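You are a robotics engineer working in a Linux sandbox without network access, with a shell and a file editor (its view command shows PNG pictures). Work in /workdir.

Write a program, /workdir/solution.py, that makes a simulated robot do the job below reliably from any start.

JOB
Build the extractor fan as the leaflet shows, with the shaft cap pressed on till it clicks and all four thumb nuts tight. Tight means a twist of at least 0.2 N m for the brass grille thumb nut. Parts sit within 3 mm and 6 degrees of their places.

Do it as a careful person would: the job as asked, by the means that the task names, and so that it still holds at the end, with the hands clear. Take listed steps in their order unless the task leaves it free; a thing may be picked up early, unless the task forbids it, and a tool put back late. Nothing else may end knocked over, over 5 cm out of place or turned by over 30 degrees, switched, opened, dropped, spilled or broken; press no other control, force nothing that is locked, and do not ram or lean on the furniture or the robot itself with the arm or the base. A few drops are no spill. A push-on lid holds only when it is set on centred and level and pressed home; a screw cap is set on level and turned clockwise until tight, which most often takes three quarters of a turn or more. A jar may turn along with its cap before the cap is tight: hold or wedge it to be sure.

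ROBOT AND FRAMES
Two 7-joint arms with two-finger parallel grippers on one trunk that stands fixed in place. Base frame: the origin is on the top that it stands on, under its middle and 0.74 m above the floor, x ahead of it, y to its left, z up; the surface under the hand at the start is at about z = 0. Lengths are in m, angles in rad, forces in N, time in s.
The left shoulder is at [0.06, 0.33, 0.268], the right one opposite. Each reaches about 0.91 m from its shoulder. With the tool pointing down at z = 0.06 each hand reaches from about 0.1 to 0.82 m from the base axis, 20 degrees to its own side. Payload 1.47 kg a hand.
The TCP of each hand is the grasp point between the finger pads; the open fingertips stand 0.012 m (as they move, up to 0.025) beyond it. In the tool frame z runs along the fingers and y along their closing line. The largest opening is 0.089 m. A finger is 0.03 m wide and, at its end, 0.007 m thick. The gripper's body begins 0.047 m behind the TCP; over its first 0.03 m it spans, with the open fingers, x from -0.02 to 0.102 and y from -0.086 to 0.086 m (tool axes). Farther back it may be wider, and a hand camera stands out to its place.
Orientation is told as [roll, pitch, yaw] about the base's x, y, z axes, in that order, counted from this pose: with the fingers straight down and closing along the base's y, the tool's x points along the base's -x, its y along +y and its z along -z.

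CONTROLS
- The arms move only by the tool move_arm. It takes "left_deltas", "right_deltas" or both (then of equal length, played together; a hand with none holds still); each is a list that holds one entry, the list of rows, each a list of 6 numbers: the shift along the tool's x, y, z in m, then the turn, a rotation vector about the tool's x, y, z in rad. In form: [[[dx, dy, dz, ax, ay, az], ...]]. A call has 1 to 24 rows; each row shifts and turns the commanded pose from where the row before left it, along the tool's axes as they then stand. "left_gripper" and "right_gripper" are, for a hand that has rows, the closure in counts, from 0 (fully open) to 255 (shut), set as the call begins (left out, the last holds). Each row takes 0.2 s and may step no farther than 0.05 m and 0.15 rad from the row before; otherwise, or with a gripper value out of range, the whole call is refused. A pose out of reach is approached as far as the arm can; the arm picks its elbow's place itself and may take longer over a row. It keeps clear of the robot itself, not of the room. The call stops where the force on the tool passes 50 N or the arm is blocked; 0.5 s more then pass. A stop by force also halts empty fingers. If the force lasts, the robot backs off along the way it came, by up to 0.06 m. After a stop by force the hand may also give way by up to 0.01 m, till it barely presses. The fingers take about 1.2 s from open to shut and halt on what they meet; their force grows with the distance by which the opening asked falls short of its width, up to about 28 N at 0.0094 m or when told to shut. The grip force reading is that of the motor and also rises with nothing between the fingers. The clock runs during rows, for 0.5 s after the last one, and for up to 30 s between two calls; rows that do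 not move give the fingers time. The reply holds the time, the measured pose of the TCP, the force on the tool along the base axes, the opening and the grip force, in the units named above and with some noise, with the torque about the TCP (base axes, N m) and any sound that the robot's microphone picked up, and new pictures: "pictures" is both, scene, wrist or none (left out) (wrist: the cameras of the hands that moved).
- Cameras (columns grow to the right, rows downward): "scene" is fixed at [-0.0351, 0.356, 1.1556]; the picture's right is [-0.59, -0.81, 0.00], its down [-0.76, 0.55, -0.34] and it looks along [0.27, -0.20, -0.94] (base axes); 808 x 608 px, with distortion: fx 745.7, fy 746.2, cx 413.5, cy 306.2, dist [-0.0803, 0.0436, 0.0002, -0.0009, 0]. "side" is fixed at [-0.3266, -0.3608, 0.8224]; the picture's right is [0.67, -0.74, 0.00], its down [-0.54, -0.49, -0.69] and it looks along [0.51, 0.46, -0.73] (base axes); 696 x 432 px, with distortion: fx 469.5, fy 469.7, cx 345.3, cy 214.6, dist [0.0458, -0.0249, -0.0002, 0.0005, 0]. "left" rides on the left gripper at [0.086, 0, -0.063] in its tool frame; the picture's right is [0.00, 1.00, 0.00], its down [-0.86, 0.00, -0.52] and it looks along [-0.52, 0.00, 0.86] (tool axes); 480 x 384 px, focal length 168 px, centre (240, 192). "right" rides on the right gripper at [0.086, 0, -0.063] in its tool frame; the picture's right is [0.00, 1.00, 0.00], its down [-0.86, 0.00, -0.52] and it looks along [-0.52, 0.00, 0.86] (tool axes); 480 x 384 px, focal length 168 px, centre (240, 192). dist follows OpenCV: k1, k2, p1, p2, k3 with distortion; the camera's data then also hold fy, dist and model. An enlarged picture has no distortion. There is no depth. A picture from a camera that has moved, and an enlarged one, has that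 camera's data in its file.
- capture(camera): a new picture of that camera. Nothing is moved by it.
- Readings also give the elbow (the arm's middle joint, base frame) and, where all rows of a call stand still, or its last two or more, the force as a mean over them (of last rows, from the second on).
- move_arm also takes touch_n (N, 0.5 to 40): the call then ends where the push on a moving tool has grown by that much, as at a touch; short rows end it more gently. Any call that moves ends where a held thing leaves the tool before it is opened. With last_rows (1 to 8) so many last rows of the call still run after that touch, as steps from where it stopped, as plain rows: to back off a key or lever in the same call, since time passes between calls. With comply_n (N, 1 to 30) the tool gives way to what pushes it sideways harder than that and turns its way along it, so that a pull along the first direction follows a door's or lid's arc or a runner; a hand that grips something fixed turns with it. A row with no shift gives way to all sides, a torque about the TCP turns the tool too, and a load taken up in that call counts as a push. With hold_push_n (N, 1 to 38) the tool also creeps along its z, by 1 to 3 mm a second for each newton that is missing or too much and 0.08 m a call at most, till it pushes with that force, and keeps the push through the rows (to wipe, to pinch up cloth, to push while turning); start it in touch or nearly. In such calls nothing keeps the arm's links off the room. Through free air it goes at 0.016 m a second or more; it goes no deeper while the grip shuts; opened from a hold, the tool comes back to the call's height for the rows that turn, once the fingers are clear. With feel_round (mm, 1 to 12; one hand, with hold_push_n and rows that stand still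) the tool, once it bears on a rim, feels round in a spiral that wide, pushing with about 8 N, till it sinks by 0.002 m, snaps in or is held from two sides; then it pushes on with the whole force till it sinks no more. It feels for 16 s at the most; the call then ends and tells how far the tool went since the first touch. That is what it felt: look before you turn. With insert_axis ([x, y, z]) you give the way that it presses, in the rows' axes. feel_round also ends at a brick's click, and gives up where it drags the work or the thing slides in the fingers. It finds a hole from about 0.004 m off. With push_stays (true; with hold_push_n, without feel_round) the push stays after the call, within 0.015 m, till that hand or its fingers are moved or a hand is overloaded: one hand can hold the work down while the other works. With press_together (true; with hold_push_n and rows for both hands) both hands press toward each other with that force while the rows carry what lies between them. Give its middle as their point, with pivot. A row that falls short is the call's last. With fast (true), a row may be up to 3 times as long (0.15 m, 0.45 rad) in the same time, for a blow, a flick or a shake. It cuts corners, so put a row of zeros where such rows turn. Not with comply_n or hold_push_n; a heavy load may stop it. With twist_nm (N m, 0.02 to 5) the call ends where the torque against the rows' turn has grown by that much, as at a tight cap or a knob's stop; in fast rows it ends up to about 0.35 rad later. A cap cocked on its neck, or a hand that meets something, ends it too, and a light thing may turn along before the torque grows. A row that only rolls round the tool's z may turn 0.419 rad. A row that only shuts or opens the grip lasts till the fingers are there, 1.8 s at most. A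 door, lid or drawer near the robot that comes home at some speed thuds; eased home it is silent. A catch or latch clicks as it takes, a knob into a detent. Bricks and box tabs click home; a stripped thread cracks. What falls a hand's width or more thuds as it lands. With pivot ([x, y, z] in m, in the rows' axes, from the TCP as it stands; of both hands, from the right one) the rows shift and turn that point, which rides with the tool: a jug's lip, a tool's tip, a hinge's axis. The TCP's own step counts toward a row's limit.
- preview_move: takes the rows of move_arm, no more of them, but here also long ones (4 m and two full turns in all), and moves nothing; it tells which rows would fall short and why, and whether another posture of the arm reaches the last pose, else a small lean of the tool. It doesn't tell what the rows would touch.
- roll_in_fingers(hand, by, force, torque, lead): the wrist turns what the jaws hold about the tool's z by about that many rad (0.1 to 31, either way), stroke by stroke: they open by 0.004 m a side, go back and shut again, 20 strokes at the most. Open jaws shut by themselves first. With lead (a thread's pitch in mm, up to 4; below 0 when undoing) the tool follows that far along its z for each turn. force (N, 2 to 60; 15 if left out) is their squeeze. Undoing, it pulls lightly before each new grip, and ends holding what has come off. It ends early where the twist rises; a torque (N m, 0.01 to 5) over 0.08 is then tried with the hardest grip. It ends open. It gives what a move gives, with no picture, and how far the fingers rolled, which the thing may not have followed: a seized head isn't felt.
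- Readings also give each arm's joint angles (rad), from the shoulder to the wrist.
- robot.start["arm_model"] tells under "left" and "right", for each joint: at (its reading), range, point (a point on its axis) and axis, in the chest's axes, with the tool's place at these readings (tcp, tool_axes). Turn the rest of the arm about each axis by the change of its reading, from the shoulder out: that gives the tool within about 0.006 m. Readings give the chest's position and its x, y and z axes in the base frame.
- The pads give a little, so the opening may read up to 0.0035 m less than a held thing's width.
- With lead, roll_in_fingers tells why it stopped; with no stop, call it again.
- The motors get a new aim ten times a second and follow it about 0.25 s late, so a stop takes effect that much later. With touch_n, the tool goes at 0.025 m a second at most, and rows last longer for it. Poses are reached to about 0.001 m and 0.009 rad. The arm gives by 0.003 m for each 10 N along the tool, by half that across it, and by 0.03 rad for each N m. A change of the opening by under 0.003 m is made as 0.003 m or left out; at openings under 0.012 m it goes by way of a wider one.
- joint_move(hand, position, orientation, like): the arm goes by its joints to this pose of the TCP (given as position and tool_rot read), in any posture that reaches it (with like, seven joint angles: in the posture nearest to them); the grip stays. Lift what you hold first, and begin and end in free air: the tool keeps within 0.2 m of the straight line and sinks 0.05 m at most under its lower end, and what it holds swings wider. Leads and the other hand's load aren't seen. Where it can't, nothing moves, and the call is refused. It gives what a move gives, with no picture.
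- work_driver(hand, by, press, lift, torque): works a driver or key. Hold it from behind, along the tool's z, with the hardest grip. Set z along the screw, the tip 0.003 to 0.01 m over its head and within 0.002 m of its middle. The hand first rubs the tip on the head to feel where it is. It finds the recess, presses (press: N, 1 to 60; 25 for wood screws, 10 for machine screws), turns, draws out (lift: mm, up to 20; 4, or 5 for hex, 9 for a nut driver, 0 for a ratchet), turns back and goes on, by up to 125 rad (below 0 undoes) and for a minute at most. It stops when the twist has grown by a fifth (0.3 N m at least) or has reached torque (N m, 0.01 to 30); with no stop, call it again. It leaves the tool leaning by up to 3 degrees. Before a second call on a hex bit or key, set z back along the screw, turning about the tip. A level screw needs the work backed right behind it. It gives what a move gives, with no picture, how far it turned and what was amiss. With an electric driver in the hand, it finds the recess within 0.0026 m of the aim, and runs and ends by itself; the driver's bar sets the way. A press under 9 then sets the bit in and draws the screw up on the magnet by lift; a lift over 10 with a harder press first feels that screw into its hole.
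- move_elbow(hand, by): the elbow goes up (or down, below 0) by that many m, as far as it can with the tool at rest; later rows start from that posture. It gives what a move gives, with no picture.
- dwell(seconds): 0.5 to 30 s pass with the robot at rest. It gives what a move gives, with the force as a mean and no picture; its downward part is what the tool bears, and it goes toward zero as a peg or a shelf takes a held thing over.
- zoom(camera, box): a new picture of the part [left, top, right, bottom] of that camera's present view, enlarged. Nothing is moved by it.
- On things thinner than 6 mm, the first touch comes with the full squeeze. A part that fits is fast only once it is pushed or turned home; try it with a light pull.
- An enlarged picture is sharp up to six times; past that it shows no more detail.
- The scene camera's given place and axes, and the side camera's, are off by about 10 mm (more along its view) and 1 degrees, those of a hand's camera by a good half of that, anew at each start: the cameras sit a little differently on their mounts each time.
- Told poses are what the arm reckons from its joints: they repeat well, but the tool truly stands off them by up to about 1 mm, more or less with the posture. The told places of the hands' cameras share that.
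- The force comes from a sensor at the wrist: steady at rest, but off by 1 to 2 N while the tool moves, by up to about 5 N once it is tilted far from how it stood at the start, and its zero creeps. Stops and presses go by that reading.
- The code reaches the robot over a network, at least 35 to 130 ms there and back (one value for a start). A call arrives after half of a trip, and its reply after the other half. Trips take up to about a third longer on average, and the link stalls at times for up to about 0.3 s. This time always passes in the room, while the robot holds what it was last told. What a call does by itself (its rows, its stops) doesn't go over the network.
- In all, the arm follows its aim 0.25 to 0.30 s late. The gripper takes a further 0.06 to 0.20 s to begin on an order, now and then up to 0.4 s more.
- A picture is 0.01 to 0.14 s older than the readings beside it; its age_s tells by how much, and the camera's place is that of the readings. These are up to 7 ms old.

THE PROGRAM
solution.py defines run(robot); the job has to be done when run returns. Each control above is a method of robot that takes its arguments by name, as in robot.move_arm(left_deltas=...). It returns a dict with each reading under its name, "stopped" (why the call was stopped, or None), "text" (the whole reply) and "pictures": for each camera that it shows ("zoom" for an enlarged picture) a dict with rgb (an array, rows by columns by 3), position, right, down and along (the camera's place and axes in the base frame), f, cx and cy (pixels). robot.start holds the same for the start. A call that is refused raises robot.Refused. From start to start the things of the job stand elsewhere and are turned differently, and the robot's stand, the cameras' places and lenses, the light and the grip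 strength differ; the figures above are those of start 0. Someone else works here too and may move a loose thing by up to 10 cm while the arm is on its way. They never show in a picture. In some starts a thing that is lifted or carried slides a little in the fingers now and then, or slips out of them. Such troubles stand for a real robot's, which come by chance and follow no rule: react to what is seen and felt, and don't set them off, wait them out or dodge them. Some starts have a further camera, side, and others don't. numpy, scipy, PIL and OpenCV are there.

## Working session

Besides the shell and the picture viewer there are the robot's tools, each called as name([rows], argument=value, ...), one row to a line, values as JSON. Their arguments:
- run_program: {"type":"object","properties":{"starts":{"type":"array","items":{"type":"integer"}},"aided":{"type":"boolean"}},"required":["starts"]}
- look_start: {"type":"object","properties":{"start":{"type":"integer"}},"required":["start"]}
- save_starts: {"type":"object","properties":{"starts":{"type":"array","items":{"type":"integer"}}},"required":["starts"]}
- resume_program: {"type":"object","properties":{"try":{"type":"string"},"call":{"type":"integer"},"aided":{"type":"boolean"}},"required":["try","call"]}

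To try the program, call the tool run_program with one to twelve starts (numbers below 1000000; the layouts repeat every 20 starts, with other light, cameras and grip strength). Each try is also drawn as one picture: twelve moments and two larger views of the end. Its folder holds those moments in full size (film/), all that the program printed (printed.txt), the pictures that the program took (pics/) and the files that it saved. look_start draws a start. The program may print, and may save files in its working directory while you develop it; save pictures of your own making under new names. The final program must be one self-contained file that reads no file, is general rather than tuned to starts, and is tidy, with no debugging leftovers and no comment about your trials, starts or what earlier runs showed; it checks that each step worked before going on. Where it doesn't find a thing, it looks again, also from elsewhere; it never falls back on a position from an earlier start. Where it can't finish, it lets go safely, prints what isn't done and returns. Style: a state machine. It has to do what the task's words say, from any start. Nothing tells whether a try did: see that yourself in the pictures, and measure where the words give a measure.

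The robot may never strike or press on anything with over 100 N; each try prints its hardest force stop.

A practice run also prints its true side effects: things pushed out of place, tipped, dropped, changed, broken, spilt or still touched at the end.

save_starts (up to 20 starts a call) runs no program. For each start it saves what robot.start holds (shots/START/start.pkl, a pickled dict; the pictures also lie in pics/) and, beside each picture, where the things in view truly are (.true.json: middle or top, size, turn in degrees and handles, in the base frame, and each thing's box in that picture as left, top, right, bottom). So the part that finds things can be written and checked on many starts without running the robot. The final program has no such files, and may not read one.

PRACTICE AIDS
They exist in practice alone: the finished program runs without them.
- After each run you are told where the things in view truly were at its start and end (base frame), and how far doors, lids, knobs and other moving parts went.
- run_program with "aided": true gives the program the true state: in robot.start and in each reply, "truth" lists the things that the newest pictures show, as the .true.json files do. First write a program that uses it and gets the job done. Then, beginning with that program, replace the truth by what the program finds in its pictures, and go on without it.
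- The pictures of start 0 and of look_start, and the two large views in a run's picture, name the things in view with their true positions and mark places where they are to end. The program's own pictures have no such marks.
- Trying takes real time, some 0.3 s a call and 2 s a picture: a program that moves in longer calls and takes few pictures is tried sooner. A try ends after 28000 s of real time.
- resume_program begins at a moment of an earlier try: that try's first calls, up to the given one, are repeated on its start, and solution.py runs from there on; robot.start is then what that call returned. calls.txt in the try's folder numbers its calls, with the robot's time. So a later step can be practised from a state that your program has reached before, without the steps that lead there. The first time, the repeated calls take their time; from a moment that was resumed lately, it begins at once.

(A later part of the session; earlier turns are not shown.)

```bash
cd /workdir && wc -l src/*.py && cat src/00_head.py src/10_geometry.py src/20_parts.py
```

```text
    21 src/00_head.py
   315 src/10_geometry.py
   117 src/20_parts.py
   193 src/30_vision.py
   187 src/35_find.py
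   336 src/40_arm.py
   254 src/45_cell.py
   138 src/47_scout.py
   266 src/48_plan.py
   384 src/50_job.py
  2211 total
"""Builds the extractor fan that the leaflet shows.

The hand cameras are calibrated on the fan's frame, the bench is searched for the parts, and a
state machine (class Job) then picks, fits and checks them one by one in the leaflet's order.
Lengths are in m, angles in rad, forces in N. A part's origin is the middle of its underside.
"""

import copy
import enum
import functools
import heapq
import itertools
from collections import namedtuple
from dataclasses import dataclass

import cv2
import numpy as np
from numpy.lib.stride_tricks import sliding_window_view
from scipy.optimize import least_squares
from scipy.spatial.distance import cdist
from scipy.spatial.transform import Rotation
# ---------------------------------------------------------------- geometry

X, Y, Z = np.eye(3)
TOOL_DOWN = np.diag([-1.0, 1.0, -1.0])
norm = np.linalg.norm


def vec(*v):
    return np.array(v, float)


def unit(v):
    return v / np.maximum(norm(v, axis=-1, keepdims=True), 1e-12)


def flat(v):
    return v * (1, 1, 0)


def heading(a):
    return vec(np.cos(a), np.sin(a), 0)


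def angle(a, b):
    return float(np.arccos(np.clip(unit(a) @ unit(b), -1, 1)))


def wrap(a, period=2 * np.pi):
    return (a + period / 2) % period - period / 2


def around(count):
    return np.arange(count) * 2 * np.pi / count


def turn(v):
    """The rotation matrix of a rotation vector."""
    return cv2.Rodrigues(np.asarray(v, float))[0]


def turn_of(R):
    """The rotation vector of a rotation matrix."""
    return Rotation.from_matrix(R).as_rotvec()


def tipping(a, b):
    """The rotation vector of the shortest turn from direction a to direction b."""
    axis = np.cross(a, b)
    if norm(axis) < 1e-9:
        axis = np.cross(a, X if abs(a[0]) < 0.9 else Y)
    return unit(axis) * angle(a, b)


class Pose:
    """A place p and axes R (columns)."""

    def __init__(self, p=(0, 0, 0), R=np.eye(3)):
        self.p, self.R = np.array(p, float), np.array(R, float)

    def __matmul__(self, other):
        return Pose(self.out(other.p), self.R @ other.R)

    def inv(self):
        return Pose(-self.p @ self.R, self.R.T)

    def out(self, points):
        return np.asarray(points, float) @ self.R.T + self.p

    def into(self, points):
        return (np.asarray(points, float) - self.p) @ self.R

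    def shifted(self, d):
        return Pose(self.p + d, self.R)

    def turned(self, v, about=None):
        about = self.p if about is None else about
        return Pose(about + turn(v) @ (self.p - about), turn(v) @ self.R)

    def towards(self, other, share):
        step = turn_of(other.R @ self.R.T)
        return Pose(self.p + share * (other.p - self.p), turn(share * step) @ self.R)

    def turn_to(self, other):
        return float(norm(turn_of(self.R.T @ other.R)))

    @property
    def axis(self):
        return self.R[:, 2]

    @property
    def yaw(self):
        return float(np.arctan2(self.R[1, 0], self.R[0, 0]))

    @property
    def tilt(self):
        return angle(self.axis, Z)


def upright(p, yaw=0.0):
    return Pose(p, turn(Z * yaw))


def pointing_down(yaw, pitch=0.0):
    """Tool axes with the fingers down; a positive pitch lifts the camera's side."""
    return turn(Z * yaw) @ turn(Y * pitch) @ TOOL_DOWN


# ---------------------------------------------------------------- solids
# Each solid gives its edges as seen from an eye (rows of point and tangent), tells which
# points it hides from that eye, and gives the distance of points from it.

def ring(centre, r, step, u=X, v=Y):
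    a = around(int(np.clip(2 * np.pi * r / step, 12, 160)))[:, None]
    return np.hstack([centre + r * (np.cos(a) * u + np.sin(a) * v), np.cos(a) * v - np.sin(a) * u])


def line(a, b, step):
    n = int(min(norm(b - a) / step, 60))
    t = ((np.arange(n) + 0.5) / max(n, 1))[:, None]
    return np.hstack([a + t * (b - a), np.tile(unit(b - a), (n, 1))])


def crossing(o, d, r):
    """The range of t over which o + t d lies within r of the origin; empty if it never does."""
    a = (d ** 2).sum(-1) + 1e-15
    b = (d * o).sum(-1) / a
    half = np.sqrt(np.maximum(b * b - ((o ** 2).sum(-1) - r ** 2) / a, 0))
    return np.maximum(-b - half, 0), np.minimum(half - b, 1)


def beyond(excess):
    """The signed distance from a solid, given how far a point lies past each of its bounds."""
    return norm(np.maximum(excess, 0), axis=-1) + np.minimum(excess.max(-1), 0)


class Cylinder:
    def __init__(self, diameter, z0, z1, at=(0, 0), rims=(True, True)):
        self.r, self.ends, self.rims = diameter / 2, vec(z0, z1), list(rims)
        self.c = vec(at[0], at[1], 0)
        self.points = np.vstack([ring(self.c + Z * z, self.r, 0.004)[:, :3] for z in self.ends])

    def edges(self, eye, step):
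        found = [ring(self.c + Z * z, self.r, step) for z in self.ends[self.rims]]
        d = flat(eye - self.c)
        for sign in (-1, 1) if norm(d) > 1.05 * self.r else ():
            a = np.arctan2(d[1], d[0]) + sign * np.arccos(self.r / norm(d))
            foot = self.c + self.r * heading(a)
            found.append(line(foot + Z * self.ends[0], foot + Z * self.ends[1], step))
        return found

    def hides(self, eye, points, grow):
        o, d = eye - self.c, points - eye
        first, last = crossing(o[:2], d[:, :2], self.r + grow)
        t = (self.ends + (-grow, grow) - o[2])[:, None] / (d[:, 2] + 1e-15)
        return np.maximum(first, t.min(0)) < np.minimum(last, t.max(0))

    def distance(self, points):
        radial = norm((points - self.c)[:, :2], axis=1) - self.r
        axial = np.maximum(self.ends[0] - points[:, 2], points[:, 2] - self.ends[1])
        return beyond(np.stack([radial, axial], 1))


class Box:
    def __init__(self, low, high, frame=Pose()):
        self.ends, self.frame = np.sort([low, high], axis=0), frame
        corners = frame.out(list(itertools.product(*self.ends.T)))
        self.lines = [(corners[i], corners[i | bit]) for i in range(8) for bit in (1, 2, 4)
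                      if not i & bit]
        self.points = np.vstack([corners] + [e[:, :3] for e in self.edges(None, 0.006)])

    def edges(self, eye, step):
        return [line(a, b, step) for a, b in self.lines]

    def hides(self, eye, points, grow):
        d = (points - eye) @ self.frame.R + 1e-15
        t = (self.ends + [[-grow], [grow]] - self.frame.into(eye))[:, None] / d
        return np.maximum(t.min(0).max(1), 0) < np.minimum(t.max(0).min(1), 1)

    def distance(self, points):
        local = self.frame.into(points)
        return beyond(np.maximum(self.ends[0] - local, local - self.ends[1]))


class Dome:
    """A flattened ball on the part's axis."""

    def __init__(self, diameter, z, rise):
        self.c, self.size = Z * z, vec(diameter / 2, diameter / 2, rise)
        self.points = vec(self.c + Z * rise)

    def edges(self, eye, step):
        o = (eye - self.c) / self.size
        axes = turn(tipping(Z, o)).T
        rim = ring(o / (o @ o), np.sqrt(1 - 1 / (o @ o)), step / self.size[0], axes[0], axes[1])
        return [np.hstack([self.c + rim[:, :3] * self.size, unit(rim[:, 3:] * self.size)])]

    def hides(self, eye, points, grow):
        size = self.size + grow
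        return np.less(*crossing((eye - self.c) / size, (points - eye) / size, 1))

    def distance(self, points):
        d = points - self.c
        return norm(d, axis=1) * (1 - 1 / (norm(d / self.size, axis=1) + 1e-9))


class Mouth:
    """The rim of a hole: an edge that hides nothing."""

    def __init__(self, diameter, z, at=(0, 0)):
        self.c, self.r = vec(at[0], at[1], z), diameter / 2
        self.points = np.zeros((0, 3))

    def edges(self, eye, step):
        return [ring(self.c, self.r, step)]

    def hides(self, eye, points, grow):
        return np.zeros(len(points), bool)

    def distance(self, points):
        return np.ones(len(points))


class Squashed:
    """A solid that is narrowed along its y."""

    def __init__(self, solid, share):
        self.solid, self.scale = solid, vec(1, share, 1)
        self.points = solid.points * self.scale

    def edges(self, eye, step):
        return [np.hstack([e[:, :3] * self.scale, unit(e[:, 3:] * self.scale)])
                for e in self.solid.edges(eye / self.scale, step)]

    def hides(self, eye, points, grow):
        return self.solid.hides(eye / self.scale, points / self.scale, grow)

    def distance(self, points):
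        return self.solid.distance(points / self.scale)


class Balls:
    def __init__(self, centres, radii):
        self.centres, self.radii = centres, radii
        self.points = np.vstack([centres + radii[:, None] * d for d in (X, Y, Z, -X, -Y, -Z)])

    def hides(self, eye, points, grow):
        o = (eye - self.centres)[:, None]
        return np.less(*crossing(o, points - eye, self.radii[:, None] + grow)).any(0)

    def distance(self, points):
        return (cdist(points, self.centres) - self.radii).min(1)


class Shape:
    """Solids that form one rigid body."""

    def __init__(self, *solids):
        self.solids = solids
        self.points = np.vstack([s.points for s in solids])
        self.centre = (self.points.min(0) + self.points.max(0)) / 2
        self.radius = norm(self.points - self.centre, axis=1).max()

    def edges(self, eye, step):
        return np.vstack([e for s in self.solids for e in s.edges(eye, step)])

    def hides(self, eye, points, grow=0.0):
        return np.any([s.hides(eye, points, grow) for s in self.solids], axis=0)

    def distance(self, points):
        return np.min([s.distance(points) for s in self.solids], axis=0)


class Thing:
    """A shape at a pose; kind is set if it is one of the fan's parts."""

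    def __init__(self, shape, pose=Pose(), kind=None):
        self.shape, self.pose, self.kind = shape, pose, kind
        self.middle = pose.out(shape.centre)

    def at(self, pose):
        return Thing(self.shape, pose, self.kind)

    def points(self):
        return self.pose.out(self.shape.points)

    @property
    def foot(self):
        return self.points[:, 2].min()

    def hides(self, eye, points, grow=0.0):
        """Which of the points it hides from the eye."""
        hidden = np.less(*crossing(eye - self.middle, points - eye, self.shape.radius + grow))
        if hidden.any():
            into = self.pose.into
            hidden[hidden] = self.shape.hides(into(eye), into(points[hidden]), grow)
        return hidden

    def room(self, points, radii=0.0, enough=0.03):
        """The distance to the nearest of some points or balls, or enough if it is more."""
        radii = np.broadcast_to(radii, len(points))
        near = norm(points - self.middle, axis=1) < self.shape.radius + radii + enough
        if not near.any():
            return enough
        return min(enough, (self.shape.distance(self.pose.into(points[near])) - radii[near]).min())

    def gap(self, other, enough=0.03):
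        """The distance to another thing, or enough if it is more."""
        if norm(self.middle - other.middle) > self.shape.radius + other.shape.radius + enough:
            return enough
        return min(self.room(other.points, 0, enough), other.room(self.points, 0, enough))


def least_gap(things, others, enough=0.03):
    return min((a.gap(b, enough) for a in things for b in others), default=enough)
# ---------------------------------------------------------------- the fan and the bench

STUDS = [vec(a, b, 0) * 0.058 for a, b in ((1, 1), (-1, -1), (-1, 1), (1, -1))]
MAT_TOP = 0.009
PLATE_TOP = 0.036       # this and all heights of the build count from the frame's underside
STUD_TIP = 0.142
SHAFT_TIP = 0.111
LEAD = 0.001            # of the studs' thread


@dataclass(eq=False)
class Kind:
    """One sort of part: its shape (main body first), its look, how it is held, where it goes."""

    name: str
    shape: Shape
    colour: str
    blot: float             # radius of its patch of colour
    score: float            # the share of its outline that a picture must bear out
    leans: tuple            # the leans in which it may be found lying
    width: float            # across the fingers
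    tips: float             # height of the fingertips on the part, in a straight grip
    pinch: float            # height of the middle of what the pads bear on
    seat: float             # its height in the finished fan
    entry: float            # its height where it first meets what it slips on to
    short: float = 0.0      # how far above its seat it is let go
    sides: int = 0          # the ways in which it can be gripped and fitted; 0 if it is round
    repeats: int = 0        # how often its look repeats in a turn; 0 if it is round
    count: int = 1
    gives: float = 0.0      # by how much the grip squashes it
    settles: float = 0.15   # the lean from which it falls back upright
    either_end: bool = False

    def at(self, pose):
        return Thing(self.shape, pose, self)

    def attitudes(self):
        """The ways in which it may lie, closely enough spaced for a fit to start from."""
        step = np.clip(0.007 / self.shape.radius, 0.12, 0.4)
        yaws = around(1 + int(2 * np.pi / self.repeats / step)) / self.repeats if self.repeats else [0]
        return [turn(lean * heading(towards)) @ turn(Z * yaw) for lean in self.leans
                for towards in around(1 + int(2 * np.pi * np.sin(lean) / step)) for yaw in yaws]


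def spoke(a):
    return Pose(R=turn(Z * a))


def blade(a):
    return Box((0.011, -0.0103, -0.0005), (0.047, 0.0103, 0.0005),
               Pose(Z * 0.007, turn(Z * (a - np.pi / 2)) @ turn(X * 0.387)))


FRAME = Shape(
    Box((-0.075, -0.075, PLATE_TOP - 0.004), (0.075, 0.075, PLATE_TOP)), Mouth(0.102, PLATE_TOP),
    *[Cylinder(0.006, PLATE_TOP, STUD_TIP - 0.0012, s, (False, False)) for s in STUDS],
    *[Mouth(0.0036, STUD_TIP, s) for s in STUDS])
FRAME_BULK = Shape(
    *[Box((0.051, -0.075, 0), (0.075, 0.075, PLATE_TOP), spoke(a)) for a in around(4)],
    *[Box((0.051, -0.02, 0), (0.07, 0.02, PLATE_TOP), spoke(a + np.pi / 4)) for a in around(4)],
    *[Box((0.07, -0.03, 0), (0.095, 0.03, 0.02), spoke(a)) for a in around(4)],
    *[Cylinder(0.006, PLATE_TOP, STUD_TIP, s) for s in STUDS])

ANY_LEAN = (0, 0.4, 0.8, 1.2, np.pi / 2, 2.2, np.pi)
FLAP = Kind(
    "flap", Shape(Cylinder(0.098, 0, 0.003), Box((-0.0058, -0.0166, 0.003), (0.0058, 0.0166, 0.0202))),
    "red", blot=0.045, score=0.66, leans=(0,), width=0.012, tips=0.006, pinch=0.014, seat=0.010,
    entry=PLATE_TOP, sides=2, repeats=2)
GROMMET = Kind(
    "grommet", Shape(Cylinder(0.016, 0, 0.012), Mouth(0.007, 0), Mouth(0.007, 0.012)),
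    "black", blot=0.008, score=0.78, leans=ANY_LEAN[:5], width=0.016, tips=0.0025, pinch=0.006, seat=PLATE_TOP,
    entry=STUD_TIP, short=0.045, count=4, gives=0.004, settles=0.45, either_end=True)
MOTOR = Kind(
    "motor", Shape(
        Cylinder(0.044, 0, 0.0366), Cylinder(0.038, 0.0366, 0.042, rims=(False, True)),
        Cylinder(0.006, 0.042, 0.0738, rims=(False, False)), Mouth(0.0036, 0.075),
        *[Box((0.02, -0.0048, 0.012), (0.075, 0.0048, 0.016), spoke(a + np.pi / 4)) for a in around(4)],
        *[Cylinder(0.0172, 0.012, 0.016, s) for s in STUDS], *[Mouth(0.0087, 0.016, s) for s in STUDS]),
    "blue", blot=0.022, score=0.62, leans=(0, 0.22), width=0.044, tips=0.019, pinch=0.029, seat=PLATE_TOP,
    entry=STUD_TIP - 0.012, sides=4, repeats=4)
IMPELLER = Kind(
    "impeller", Shape(Cylinder(0.026, 0, 0.0262), Mouth(0.0078, 0), Mouth(0.0078, 0.0262),
                      *[blade(a) for a in around(7)]),
    "yellow", blot=0.038, score=0.7, leans=(0, np.pi), width=0.026, tips=0.016, pinch=0.021, seat=0.078,
    entry=SHAFT_TIP, short=0.024, repeats=7)
CAP = Kind(
    "cap", Shape(Cylinder(0.018, 0, 0.012), Dome(0.018, 0.012, 0.003), Mouth(0.007, 0)),
    "green", blot=0.009, score=0.74, leans=ANY_LEAN, width=0.018, tips=0.004, pinch=0.007, seat=0.105,
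    entry=SHAFT_TIP, settles=0.4)
SLEEVE = Kind(
    "sleeve", Shape(Cylinder(0.013, 0, 0.072), Mouth(0.007, 0), Mouth(0.007, 0.072)),
    "cream", blot=0.007, score=0.78, leans=(0, np.pi / 2), width=0.013, tips=0.047, pinch=0.058, seat=0.052,
    entry=STUD_TIP, count=4, settles=0.0, either_end=True)
GRILLE = Kind(
    "grille", Shape(Box((-0.075, -0.075, 0), (0.075, 0.075, 0.005)),
                    Box((-0.0168, -0.0168, 0.005), (0.0168, 0.0168, 0.0195)),
                    *[Mouth(0.0078, 0.005, s) for s in STUDS]),
    "white", blot=0.07, score=0.68, leans=(0,), width=0.034, tips=0.007, pinch=0.013, seat=0.124,
    entry=STUD_TIP, sides=4, repeats=4)
NUT = Kind(
    "nut", Shape(Cylinder(0.0254, 0.004, 0.014), Cylinder(0.014, 0, 0.004),
                 Mouth(0.007, 0), Mouth(0.0079, 0.014)),
    "yellow", blot=0.012, score=0.75, leans=ANY_LEAN, width=0.025, tips=0.004, pinch=0.009, seat=0.129,
    entry=STUD_TIP, short=0.006, count=4, settles=0.35)
LEAFLET_ORDER = (FLAP, GROMMET, MOTOR, IMPELLER, CAP, SLEEVE, GRILLE, NUT)
PRESS_FITS = (IMPELLER, CAP)
PEG = Shape(Cylinder(0.007, 0, 0.025))      # a sleeve stands on one

# The bench's fixtures, counted from the point of its top under the frame.
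MAT = Box((-0.135, -0.39, -0.02), (0.195, 0.39, MAT_TOP))
TOP = Box((-0.405, -0.68, -0.04), (0.405, 0.68, 0))
WALLS = (Box((0.405, -1, -0.1), (0.7, 1, 1.5)), Box((-0.8, 0.695, -0.1), (0.5, 1, 1.5)),
         Box((-0.8, -1, -0.1), (0.5, -0.695, 1.5)))
LEAFLET = Box((0, -0.215, 0), (0.1, 0.215, 0.3), Pose(X * 0.21, turn(Y * 0.5)))
MAST = Shape(Cylinder(0.095, 0, 0.08), Box((-0.11, -0.028, 0.07), (0.065, 0.028, 0.115)),
             Box((-0.02, -0.02, 0), (0.02, 0.02, 1.0), Pose((-0.012, 0, 0.11), turn(Y * -0.25))))
```

```bash
cd /workdir && cat src/40_arm.py src/45_cell.py
```

```text
# ---------------------------------------------------------------- the arms

FULL_OPENING = 0.0888
PALM = -0.0463
CAMERA = Pose((0.086, 0, -0.063), np.array([Y, (-0.8565, 0, -0.5162), (-0.5162, 0, 0.8565)]).T)
CAMERA_CASE = Shape(Box((0.062, -0.025, -0.10), (0.106, 0.025, -0.046)),
                    Box((0.03, -0.015, -0.15), (0.09, 0.015, -0.09)))
LINK_MARGIN = 0.012
GIVE = 0.00045          # how far the arm gives along the tool, per newton
STILL = [0.0] * 6
LOST = "left the tool"
OUT_OF_REACH = "the pose is out of its reach"


class Setback(Exception):
    """A step did not work out."""


def fingertip(opening):
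    """How far beyond the TCP the fingertips stand."""
    return np.sqrt(0.055 ** 2 - (opening / 2 - 0.0089) ** 2) - 0.030


@functools.lru_cache(None)
def gripper(opening):
    tip, inner = fingertip(opening), opening / 2
    fingers = [Box((-half, side * y0, tip - z0), (half, side * (inner + thick), tip - z1))
               for half, y0, thick, z0, z1 in ((0.016, inner, 0.0095, 0, 0.022),
                                               (0.016, inner, 0.018, 0.022, 0.042),
                                               (0.02, min(inner, 0.03), 0.038, 0.042, 0.095))
               for side in (-1, 1)]
    return Shape(*fingers, Box((-0.021, -0.04, -0.08), (0.021, 0.04, PALM)),
                 Cylinder(0.08, -0.15, -0.077), Box((-0.052, -0.022, -0.12), (0, 0.022, -0.078)))


def folded(bearing, bend, roll):
    """A posture with the upper arm upright and the hand hanging from the forearm."""
    return vec(bearing, -0.15, 0, bend, 0, 3.2 - bend, roll)


class Linkage:
    """An arm's kinematics and its bulk, as balls. A posture is a list of seven joint angles."""

    def __init__(self, start, hand):
        model = start["arm_model"][hand]
        chest = Pose(start["chest position"], np.array(start["chest axes"]).T)
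        self.side = 1 if hand == "left" else -1
        self.known, self.limits = np.array(model["at"]), np.array(model["range"])
        self.pivots, self.axes = chest.out(model["point"]), unit(model["axis"] @ chest.R.T)
        self.tcp = chest @ Pose(model["tcp"], np.array(model["tool_axes"]).T)
        self.shoulder = self.pivots[0]
        balls = [(link, a + t * (b - a), r) for link, a, b, r in self.capsules()
                 for t in np.linspace(0, 1, 2 + int(norm(b - a) / 0.04))]
        self.link, self.centres, self.radii = (np.array(column) for column in zip(*balls))
        foot = flat(self.shoulder)[:2]
        self.stand = Thing(Shape(Cylinder(0.096, 0, 0.32, foot), Cylinder(0.128, 0, 0.012, foot),
                                 Box((-0.085, -0.04, 0), (0, 0.04, 0.06), Pose(np.r_[foot, 0]))))

    def capsules(self):
        _, lateral, upper, hinge, fore, cross, flange = -self.side * self.axes
        s, e, w, f = self.pivots[[1, 3, 4, 6]]
        knee = w - 0.245 * fore
        chains = ((2, 0.048, s + 0.03 * lateral, s + 0.09 * lateral,
                   s + 0.08 * lateral + 0.09 * upper, s + 0.16 * upper),
                  (3, 0.047, s + 0.16 * upper, e + 0.035 * hinge, e - 0.08 * hinge),
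                  (4, 0.045, e - 0.08 * hinge, knee - 0.07 * hinge, knee, w - 0.16 * fore),
                  (5, 0.035, w - 0.14 * fore, w - 0.06 * fore - 0.06 * cross, w - 0.06 * cross),
                  (6, 0.041, w - 0.05 * cross, w + 0.01 * cross, f - 0.12 * flange, f))
        return [(link, a, b, r) for link, r, *ends in chains for a, b in zip(ends, ends[1:])]

    def links(self, posture):
        """How each link has turned and shifted from where the model gives it."""
        turns, shifts = [np.eye(3)], [np.zeros(3)]
        for pivot, axis, by in zip(self.pivots, self.axes, posture - self.known):
            joint = turn(axis * by)
            shifts.append(shifts[-1] + turns[-1] @ (pivot - joint @ pivot))
            turns.append(turns[-1] @ joint)
        return np.array(turns), np.array(shifts)

    def tool_at(self, posture):
        turns, shifts = self.links(posture)
        return Pose(shifts[7], turns[7]) @ self.tcp

    def balls(self, posture):
        turns, shifts = self.links(posture)
        return np.einsum("nij,nj->ni", turns[self.link], self.centres) + shifts[self.link]

    def steer(self, posture, goal, moving=np.ones(7), stride=0.15):
        """Moves the joints as little as it can to bring the tool straight to a pose."""
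        for _ in range(45):
            turns, shifts = self.links(posture)
            tool = Pose(shifts[7], turns[7]) @ self.tcp
            error = np.r_[goal.p - tool.p, turn_of(goal.R @ tool.R.T)]
            if norm(error) < 3e-4:
                return posture
            axes = np.einsum("nij,nj->ni", turns[:7], self.axes)
            pivots = np.einsum("nij,nj->ni", turns[:7], self.pivots) + shifts[:7]
            J = np.hstack([np.cross(axes, tool.p - pivots), axes]).T * moving
            step = J.T @ np.linalg.solve(J @ J.T + 1e-4 * np.eye(6), error)
            posture = posture + step / max(1, np.abs(step).max() / stride)
        return None

    def allows(self, posture, spare=0.06):
        return posture is not None and bool(
            ((posture > self.limits[:, 0] + spare) & (posture < self.limits[:, 1] - spare)).all())

    def follow(self, posture, goal):
        """The posture in which a straight move to a pose ends, or None."""
        posture = self.steer(posture, goal)
        return posture if self.allows(posture) else None

    def postures(self, goal):
        """Postures that reach a pose, with the elbow first upright and then swung aside."""
        wrist = goal.p - 0.25 * goal.axis - self.shoulder
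        bearing = -self.side * np.arctan2(wrist[1], wrist[0])
        for swivel in (0, 0.7, -0.7, 1.4, -1.4):
            seed = vec(bearing - swivel, 0, swivel, 1.3, 0, 1.3, 0)
            x = goal.R[:, 0] @ self.tool_at(seed).R
            seed[6] = -self.side * np.arctan2(x[1], x[0])
            posture = self.steer(seed, goal, vec(1, 1, 0, 1, 1, 1, 1), 0.4)
            if posture is None and swivel == 0:
                return
            if posture is not None:
                posture[::2] = wrap(posture[::2])
                if self.allows(posture):
                    yield posture


def hand_at(tool, opening, load=None):
    """The things that ride with the tool; a load's pose counts from the tool."""
    hand = [Thing(gripper(round(opening * 2, 3) / 2), tool), Thing(CAMERA_CASE, tool)]
    return hand + ([load.at(tool @ load.pose)] if load else [])


class Arm(Linkage):
    """An arm with its latest readings, its motions and its camera."""

    def __init__(self, robot, hand):
        super().__init__(robot.start, hand)
        self.robot, self.hand = robot, hand
        self.load, self.mount, self.gains, self.snaps = None, Pose(), np.ones(3), 0
        self.refusals = []      # the points to which the robot has lately declined to go
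        self.read(robot.start)

    def read(self, reply):
        def reading(name):
            return np.array(reply[f"{self.hand}_{name}"], float)

        axes = Rotation.from_euler("xyz", reading("tool_rot")).as_matrix() @ TOOL_DOWN
        self.tool, self.posture = Pose(reading("position"), axes), reading("joint angles")
        self.force, self.torque = reading("wrist_force"), reading("torque")
        self.opening = float(np.clip(reading("width"), 0, FULL_OPENING))
        self.stopped = reply.get("stopped") or ""
        self.snaps += "snap" in reply.get("text", "")
        self.fell_short = "out of reach" in reply.get("text", "")

    @property
    def held(self):
        return self.load.at(self.tool @ self.load.pose)

    def bulk(self, posture=None):
        """The arm's links and its hand as things."""
        tool = self.tool if posture is None else self.tool_at(posture)
        balls = self.balls(self.posture if posture is None else posture)
        return [Thing(Shape(Balls(balls, self.radii)))] + hand_at(tool, self.opening, self.load)

    def swept(self, run):
        return [thing for posture in run for thing in self.bulk(posture)]

    def link_room(self, posture, obstacles, enough=0.03):
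        """The room that the links have, from the obstacles and from the hand and the stand."""
        balls, radii = self.balls(posture), self.radii + LINK_MARGIN
        hand = hand_at(self.tool_at(posture), self.opening)
        inner, outer = self.link <= 3, self.link >= 5
        return min(*(thing.room(balls, radii, enough) for thing in obstacles),
                   *(thing.room(balls[inner], radii[inner], enough) for thing in hand),
                   (cdist(balls[inner], balls[outer]) - radii[inner, None] - radii[outer]).min(),
                   self.stand.room(balls[outer], radii[outer], enough))

    def room(self, posture, obstacles, enough=0.03):
        hand = hand_at(self.tool_at(posture), self.opening, self.load)
        return min(least_gap(hand, obstacles + [self.stand], enough),
                   self.link_room(posture, obstacles, enough))

    def way_is_free(self, a, b, obstacles, margin):
        """Whether the joints can go evenly from one posture to another."""
        shares = np.linspace(0, 1, 3 + int(np.abs(b - a) @ (9, 9, 6, 7, 4, 4, 2.5)))[1:-1]
        start, end = self.tool_at(a).p, self.tool_at(b).p
        for share in shares[np.argsort(np.abs(shares - 0.5))]:
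            posture = a + share * (b - a)
            p = self.tool_at(posture).p
            if norm(p - start - share * (end - start)) > 0.15 or p[2] < min(start[2], end[2]) - 0.03:
                return False
            if self.room(posture, obstacles) < margin:
                return False
        return True

    def route(self, goal, obstacles):
        """The postures by which the arm can get to a goal posture, or None."""
        here = self.posture
        room_here, room_there = (self.room(end, obstacles) for end in (here, goal))
        if room_there < -0.002:
            return None
        margin = min(0.015, room_here - 0.003, room_there - 0.003)
        stops = [here, goal]
        for height in (0.26, 0.38):
            raised = [self.follow(end, tool.shifted(Z * max(height - tool.p[2], 0)))
                      for end in (here, goal) for tool in [self.tool_at(end)]]
            stops += [posture for posture in raised if posture is not None]
        for share, bend in ((0.5, 1.5), (0.25, 2.3), (0.75, 2.3), (0.5, 2.3)):
            mid = here + share * (goal - here)
            stops.append(vec(mid[0] + mid[2], -0.35, 0, bend, 0, 1.2, mid[6]))
        stops += [folded(bearing, 1.6, end[6]) for bearing in (0.15, 0.7) for end in (here, goal)]
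        stops += [folded(end[0] + end[2], 0.9, end[6]) for end in (here, goal)]
        usable = [i for i in range(2, len(stops)) if self.room(stops[i], obstacles) > margin]

        @functools.lru_cache(None)
        def free(i, k):
            return self.way_is_free(stops[i], stops[k], obstacles, margin)

        for count in range(4):
            for vias in itertools.permutations(usable, count):
                path = (0, *vias, 1)
                if all(free(*sorted(leg)) for leg in zip(path, path[1:])):
                    return [stops[i] for i in path[1:]]
        return None

    def refused(self, point):
        """How often the robot has lately declined to take the tool to about a point."""
        return sum(norm(flat(p - point)) < 0.05 for p in self.refusals)

    def swing(self, posture, tool):
        angles = Rotation.from_matrix(tool.R @ TOOL_DOWN).as_euler("xyz")
        self.read(self.robot.joint_move(hand=self.hand, position=tool.p.tolist(),
                                        orientation=angles.tolist(), like=posture.tolist()))

    def play(self, rows, opening=None, **options):
        if opening is not None:
            options[f"{self.hand}_gripper"] = int(round(255 * (1 - opening / FULL_OPENING)))
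        rows = [[float(v) for v in row] for row in rows]
        self.read(self.robot.move_arm(**{f"{self.hand}_deltas": [rows]}, **options))

    def grip(self, opening):
        self.play([STILL], opening)

    def line(self, goal, step=0.04, **options):
        """Moves the tool straight to a pose; tells whether nothing stopped it."""
        start = self.tool
        count = 1 + int(max(norm(goal.p - start.p) / step, start.turn_to(goal) / 0.12))
        poses = [start.towards(goal, i / count) for i in range(count + 1)]
        rows = [np.r_[a.into(b.p), turn_of(a.R.T @ b.R)] for a, b in zip(poses, poses[1:])]
        for first in range(0, count, 24):
            self.play(rows[first:first + 24], **options)
            if self.stopped:
                return False
        if self.fell_short and norm(goal.p - self.tool.p) > 0.003:
            self.refusals += [goal.p] * 2
            self.stopped = OUT_OF_REACH
        return not self.stopped

    def move(self, goal, **options):
        if not self.line(goal, **options):
            raise Setback(f"the {self.hand} hand was stopped: {self.stopped}")

    def touch(self, goal, force=4):
        """Moves straight to a pose, or till something is felt; gives the distance left."""
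        self.line(goal, 0.005, touch_n=force)
        if LOST in self.stopped and self.load:
            raise Setback(f"the {self.load.kind.name} has left the fingers")
        if self.stopped is OUT_OF_REACH:
            raise Setback(f"the {self.hand} hand was stopped: {self.stopped}")
        return norm(goal.p - self.tool.p) if self.stopped else 0.0

    def rise(self, height):
        """Lifts the tool straight up to a height."""
        for _ in range(3):
            if self.tool.p[2] < height - 0.005:
                self.line(Pose(flat(self.tool.p) + Z * height, self.tool.R))

    def nudge(self, shift):
        """Shifts the tool's aim, and rests long enough for a steady force reading."""
        self.play([np.r_[shift @ self.tool.R, 0, 0, 0], STILL, STILL])

    def push(self, floor, force, home=-1.0):
        """Presses straight down in small steps, giving way sideways, and then lets up.

        Ends at the floor, at a force, when something snaps in, or with a last firm push once the
        tool is below home. Gives the height reached.
        """
        self.nudge(np.zeros(3))
        zero, snaps = self.force, self.snaps
        aim, felt = self.tool.p, np.zeros(3)
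        for _ in range(60):
            if self.tool.p[2] < floor or felt[2] > force - 1 or self.snaps > snaps or self.stopped:
                break
            if self.tool.p[2] < home:
                force = min(force, felt[2] + 12)
            down = np.clip((force - felt[2]) * GIVE / 2, 0.0008, 0.003)
            shift = np.clip(flat(felt) * 0.00012, -0.001, 0.001) - Z * down
            self.nudge(shift)
            aim, felt = aim + shift, self.force - zero
        reached = self.tool.p
        if not self.stopped:
            self.nudge(reached - aim)
        return reached[2]

    def feel(self):
        """Feels round for the way in under a held part, and pushes it on lightly."""
        self.play([STILL] * 2, feel_round=5, hold_push_n=10, insert_axis=(-Z @ self.tool.R).tolist())

    def roll(self, by, opening, end, step=0.41, **options):
        """Sets the grip, then rolls the tool about its z and brings it to a place meanwhile.

        Gives the angle by which it has rolled.
        """
        start, count = self.tool, 1 + int(abs(by) / step)
        shift = start.into(end) / count
        rows = [np.r_[shift @ turn(Z * by * i / count), 0, 0, by / count] for i in range(count)]
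        self.play([STILL] + rows, opening, **options)
        return by / 2 + wrap((start.inv() @ self.tool).yaw - by / 2)

    def twist(self, by):
        """Rolls the tool a little; gives the torque that then bears on it."""
        self.play([[0, 0, 0, 0, 0, by], STILL, STILL])
        return self.torque[2]

    def picture(self, point=None, radius=None):
        """The hand camera's whole picture, or the part of it round a point, enlarged."""
        box = [0, 0, 480, 384]
        if point is not None:
            c = (self.tool @ CAMERA @ self.mount).into(point)
            depth = max(c[2], 0.03)
            half = np.clip(168 * radius * norm(c) / depth ** 2 / 0.8, 40, 240) * vec(1, 0.8)
            middle = np.clip((240, 192) + 168 * c[:2] / depth, half, (480, 384) - half)
            box = np.r_[middle - half, middle + half].round().astype(int).tolist()
        return self.robot.zoom(camera=self.hand, box=box)["pictures"]["zoom"]
# ---------------------------------------------------------------- the bench and getting about on it

def are_apart(things, others):
    return all(a.gap(b, 0.05) > 0.04 for a in things for b in others)


def overlap(a, b):
    """Whether two parts are in each other's place."""
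    return norm(a.middle - b.middle) < min(a.kind.blot, b.kind.blot) or a.gap(b) < -0.003


def is_frame(thing):
    return thing.shape is FRAME_BULK


class Bench:
    """What is known to be where."""

    def __init__(self):
        self.frame, self.origin = None, Pose(0.3 * X)
        self.floor = [Thing(Shape(Box((0.15, -1, -0.04), (1, 1, 0.16))))]
        self.fixtures = [Thing(MAST)]
        self.loose = []
        self.fitted = []        # their poses count from the frame
        self.phantoms = []      # what looked like a part, but could not be gripped

    def lay_out(self, frame):
        self.frame = upright(flat(frame.p) + Z * MAT_TOP, wrap(frame.yaw, np.pi / 2))
        self.origin = upright(flat(frame.p), self.frame.yaw)
        self.floor = [Thing(Shape(solid), self.origin) for solid in (MAT, TOP)]
        self.fixtures = [Thing(MAST)] + [Thing(Shape(solid), self.origin)
                                         for solid in (LEAFLET, *WALLS)]

    def fan(self):
        if self.frame is None:
            return []
        return [Thing(FRAME_BULK, self.frame)] + [t.at(self.frame @ t.pose) for t in self.fitted]

    def unfitted(self, kind):
        return kind.count - sum(thing.kind is kind for thing in self.fitted)

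    def seat(self, kind):
        """The point where the next part of a kind belongs, counted from the frame."""
        if kind in PRESS_FITS:
            return flat(self.fitted[-1].pose.p) + Z * kind.seat
        return Z * kind.seat + (STUDS[-self.unfitted(kind)] if kind.count > 1 else 0)

    def lying(self, kind):
        return [thing for thing in self.loose if thing.kind is kind]

    def all_found(self, kind):
        return len(self.lying(kind)) >= self.unfitted(kind)

    def neighbours(self, things):
        return [other for other in self.loose
                if other not in things and least_gap([other], things, 0.05) < 0.05]

    def can_hold(self, thing):
        """Whether a loose part could be there: resting on something, and inside no other."""
        fan, blot = self.fan(), thing.kind.blot
        others = [part for part in fan + self.phantoms if part.kind is thing.kind]
        others += [part for part in self.loose if part.kind.blot > blot]
        return (thing.foot > -0.008 and not any(overlap(thing, other) for other in others)
                and least_gap([thing], self.floor + fan + others) < 0.006)

    def note(self, thing):
        """Enters a loose part, in place of what it overlaps."""
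        self.loose = [old for old in self.loose if not overlap(old, thing)] + [thing]

    def forget(self, thing):
        self.loose = [other for other in self.loose if other is not thing]

    def book(self, part):
        """Enters a part as fitted."""
        pose = self.frame.inv() @ part.pose
        self.fitted.append(part.at(upright(flat(pose.p) + Z * part.kind.seat, pose.yaw)))
        self.loose = [other for other in self.loose if other is not part and self.unfitted(other.kind)]

    def way_out(self, thing):
        """The shift that takes a part on the bench out from under whatever overhangs it."""
        def is_free(shift, margin):
            moved = thing.at(thing.pose.shifted(shift))
            return least_gap([moved], self.floor) > -0.002 and not any(
                other.hides(moved.middle + 100 * Z, moved.points, margin).any() for other in others)

        others = [other for other in self.fan() + self.loose if other is not thing]
        if thing.foot > MAT_TOP + 0.008 or thing.kind is SLEEVE or is_free(0.002 * Z, 0.0015):
            return None
        shifts = (d * heading(a) + 0.002 * Z for d in (0.012, 0.024, 0.04) for a in around(12))
        return next((shift for shift in shifts if is_free(shift, 0.005)), None)

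    def on_top(self, points):
        """Which of the points lie over the bench's top."""
        return (np.abs(self.origin.into(points)[..., :2]) < TOP.ends[1, :2] - 0.012).all(-1)

    def obstacles(self, but=None):
        loose = [thing for thing in self.loose if thing is not but]
        return self.floor + self.fixtures + self.fan() + loose


class Cell:
    """Both arms on the bench. One moves at a time, and the other makes way for it."""

    def __init__(self, robot):
        self.robot, self.bench = robot, Bench()
        self.arms = [Arm(robot, "left"), Arm(robot, "right")]
        self.active = self.arms[0]

    def other(self, arm):
        return self.arms[self.arms[0] is arm]

    def obstacles(self, arm, but=None):
        """What an arm has to keep clear of, even once the other has made way."""
        return self.bench.obstacles(but) + [self.other(arm).stand]

    def reach(self, arm, tools, obstacles, margin=0.0):
        """Postures along a run of straight moves that leave the links room, or None."""
        for posture in arm.postures(tools[0]):
            run = []
            for tool in tools:
                posture = arm.follow(posture, tool)
                if posture is None or arm.link_room(posture, obstacles) < margin:
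                    break
                run.append(posture)
            else:
                return run
        return None

    def travel(self, arm, posture, tool):
        """Takes an arm to a posture by its joints; tells whether there was a way."""
        route = arm.route(posture, self.obstacles(arm) + self.other(arm).bulk())
        for stop in route or ():
            try:
                arm.swing(stop, tool if stop is route[-1] else arm.tool_at(stop))
            except self.robot.Refused:
                arm.refusals.append(tool.p)
                return False
            self.active = arm
            if arm.stopped:
                raise Setback(f"the {arm.hand} arm was stopped on its way: {arm.stopped}")
        return route is not None

    def refuges(self, arm, things):
        """The postures in which an arm can rest clear of some things: (posture, tool)."""
        postures = [folded(bearing, bend, roll) for bearing in np.arange(-1.75, 1.8, 0.35)
                    for bend in (1.5, 0.8) for roll in (arm.posture[6], np.copysign(2, arm.posture[6]))]
        postures.sort(key=lambda posture: 2 * abs(posture[0] + 0.35) + norm(posture - arm.posture))
        obstacles = self.obstacles(arm)
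        return ((posture, arm.tool_at(posture)) for posture in postures
                if are_apart(things, arm.bulk(posture)) and arm.room(posture, obstacles) > 0.012)

    def park(self, arm, things):
        return any(self.travel(arm, *refuge) for refuge in itertools.islice(self.refuges(arm, things), 5))

    def can_make_way(self, arm, run):
        """Whether the other arm can be clear of an arm's run."""
        idle, swept = self.other(arm), arm.swept(run)
        return are_apart(swept, idle.bulk()) or any(self.refuges(idle, swept))

    def go(self, arm, run, tool):
        """Takes an arm to the first posture of a run, with the other arm clear of all of it."""
        idle, swept = self.other(arm), arm.swept(run)
        if are_apart(swept, idle.bulk()) and self.travel(arm, run[0], tool):
            return True
        for backing_off in (False, True):
            if backing_off and not (any(self.refuges(idle, swept)) and self.park(arm, idle.bulk())):
                break
            for posture, parked in itertools.islice(self.refuges(idle, swept), 4):
                if (arm.route(run[0], self.obstacles(arm) + idle.bulk(posture))
                        and self.travel(idle, posture, parked) and self.travel(arm, run[0], tool)):
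                    return True
        return False

    def covers(self, but=None, looking=None):
        """What may hide things from a camera; looking is the arm that bears the camera."""
        covers = self.bench.fixtures + self.bench.fan() + self.bench.loose
        for arm in self.arms:
            covers += [arm.stand] + [thing for thing in arm.bulk()
                                     if arm is not looking or thing.shape is not CAMERA_CASE]
        return [thing for thing in covers if thing is not but]

    def view(self, arm, point=None, radius=None):
        return View(arm.picture(point, radius), arm.mount, self.covers(looking=arm), arm.gains)

    def visit(self, point, distance, shunned=()):
        """Brings a hand to where its camera sees a point, but not to a shunned pose."""
        def cost(choice):
            arm, tool, pitch = choice
            return (2 * pitch + 0.15 * arm.tool.turn_to(tool) + 0.3 * (arm is not self.active)
                    + 3 * abs(norm(flat(tool.p - arm.shoulder)) - 0.35))

        choices = [(arm, Pose(point - distance * axes[:, 2], axes), pitch)
                   for arm in self.arms for pitch in (0, 0.4, 0.8) for yaw in around(12)
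                   for axes in [pointing_down(yaw, pitch)]]
        for arm, tool, _ in sorted(choices, key=cost):
            eye, hand, obstacles = (tool @ CAMERA).p, hand_at(tool, arm.opening), self.obstacles(arm)
            sight = point + np.linspace(0.03, distance, 20)[:, None] * unit(eye - point)
            if (any(norm(eye - (pose @ CAMERA).p) < 0.08 for pose in shunned)
                    or min(thing.room(sight) for thing in obstacles + [arm.stand]) < 0.004
                    or least_gap(hand, obstacles + [arm.stand]) < 0.02
                    or least_gap(hand, [self.other(arm).stand], 0.09) < 0.08):
                continue
            run = self.reach(arm, [tool], obstacles, 0.005)
            if run and arm.bulk(run[0])[0].room(sight) > 0.01 and self.go(arm, run, tool):
                return arm
        return None

    def locate_frame(self):
        """Finds the frame roughly, in the first pictures or else in new ones."""
        def views():
            for name, picture in self.robot.start["pictures"].items():
                arm = next((arm for arm in self.arms if arm.hand == name), None)
                yield View(picture, covers=self.covers(looking=arm))
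            for y in (0.0, 0.2, -0.2):
                arm = self.visit(vec(0.3, y, 0.17), 0.17)
                if arm:
                    yield self.view(arm)
                yield View(self.robot.capture(camera="scene")["pictures"]["scene"],
                           covers=self.covers())

        for view in views():
            fit = find_frame(view)
            if fit.score > FRAME_SCORE and view.share_shown(fit.thing) > 0.5:
                return self.bench.lay_out(fit.thing.pose)
        raise Setback("the fan's frame is nowhere to be seen")

    def calibrate(self, arm):
        """Looks at the frame from all sides to learn where the hand's camera truly sits."""
        frame, sightings = self.bench.frame, []
        plans = []
        for i, yaw in enumerate(around(6)):
            tool = Pose(frame.p + Z * (0.21, 0.26)[i % 2] + 0.02 * heading(yaw), pointing_down(yaw))
            run = self.reach(arm, [tool], self.obstacles(arm))
            if run and arm.room(run[0], self.obstacles(arm)) > 0.005:
                plans.append((run, tool))
        towards = -np.sign(arm.posture[6])
        for run, tool in sorted(plans, key=lambda plan: towards * plan[0][0][6]):
            if not self.go(arm, run, tool):
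                continue
            view = self.view(arm, frame.p + Z * PLATE_TOP, 0.12).without(is_frame)
            fit = find_frame(view)
            if fit.score > FRAME_SCORE and norm(fit.thing.pose.p - frame.p) < 0.08:
                sightings.append((view, fit))
        if len(sightings) < 3:
            raise Setback(f"the {arm.hand} camera does not show the frame")
        mount, frame, miss = calibrate(sightings, arm.mount)
        if miss > 2.5:
            raise Setback(f"the {arm.hand} camera's pictures of the frame disagree")
        arm.mount = mount
        self.bench.lay_out(frame)
        floor = Patch(self.view(arm), self.bench.frame.p, 0.005, 0.25)
        points = self.bench.origin.into(floor.points[floor.seen])
        grey = np.exp(np.median(floor.log[floor.seen][MAT.distance(points - Z * 0.01) < -0.005], 0))
        arm.gains = grey.mean() / grey
```

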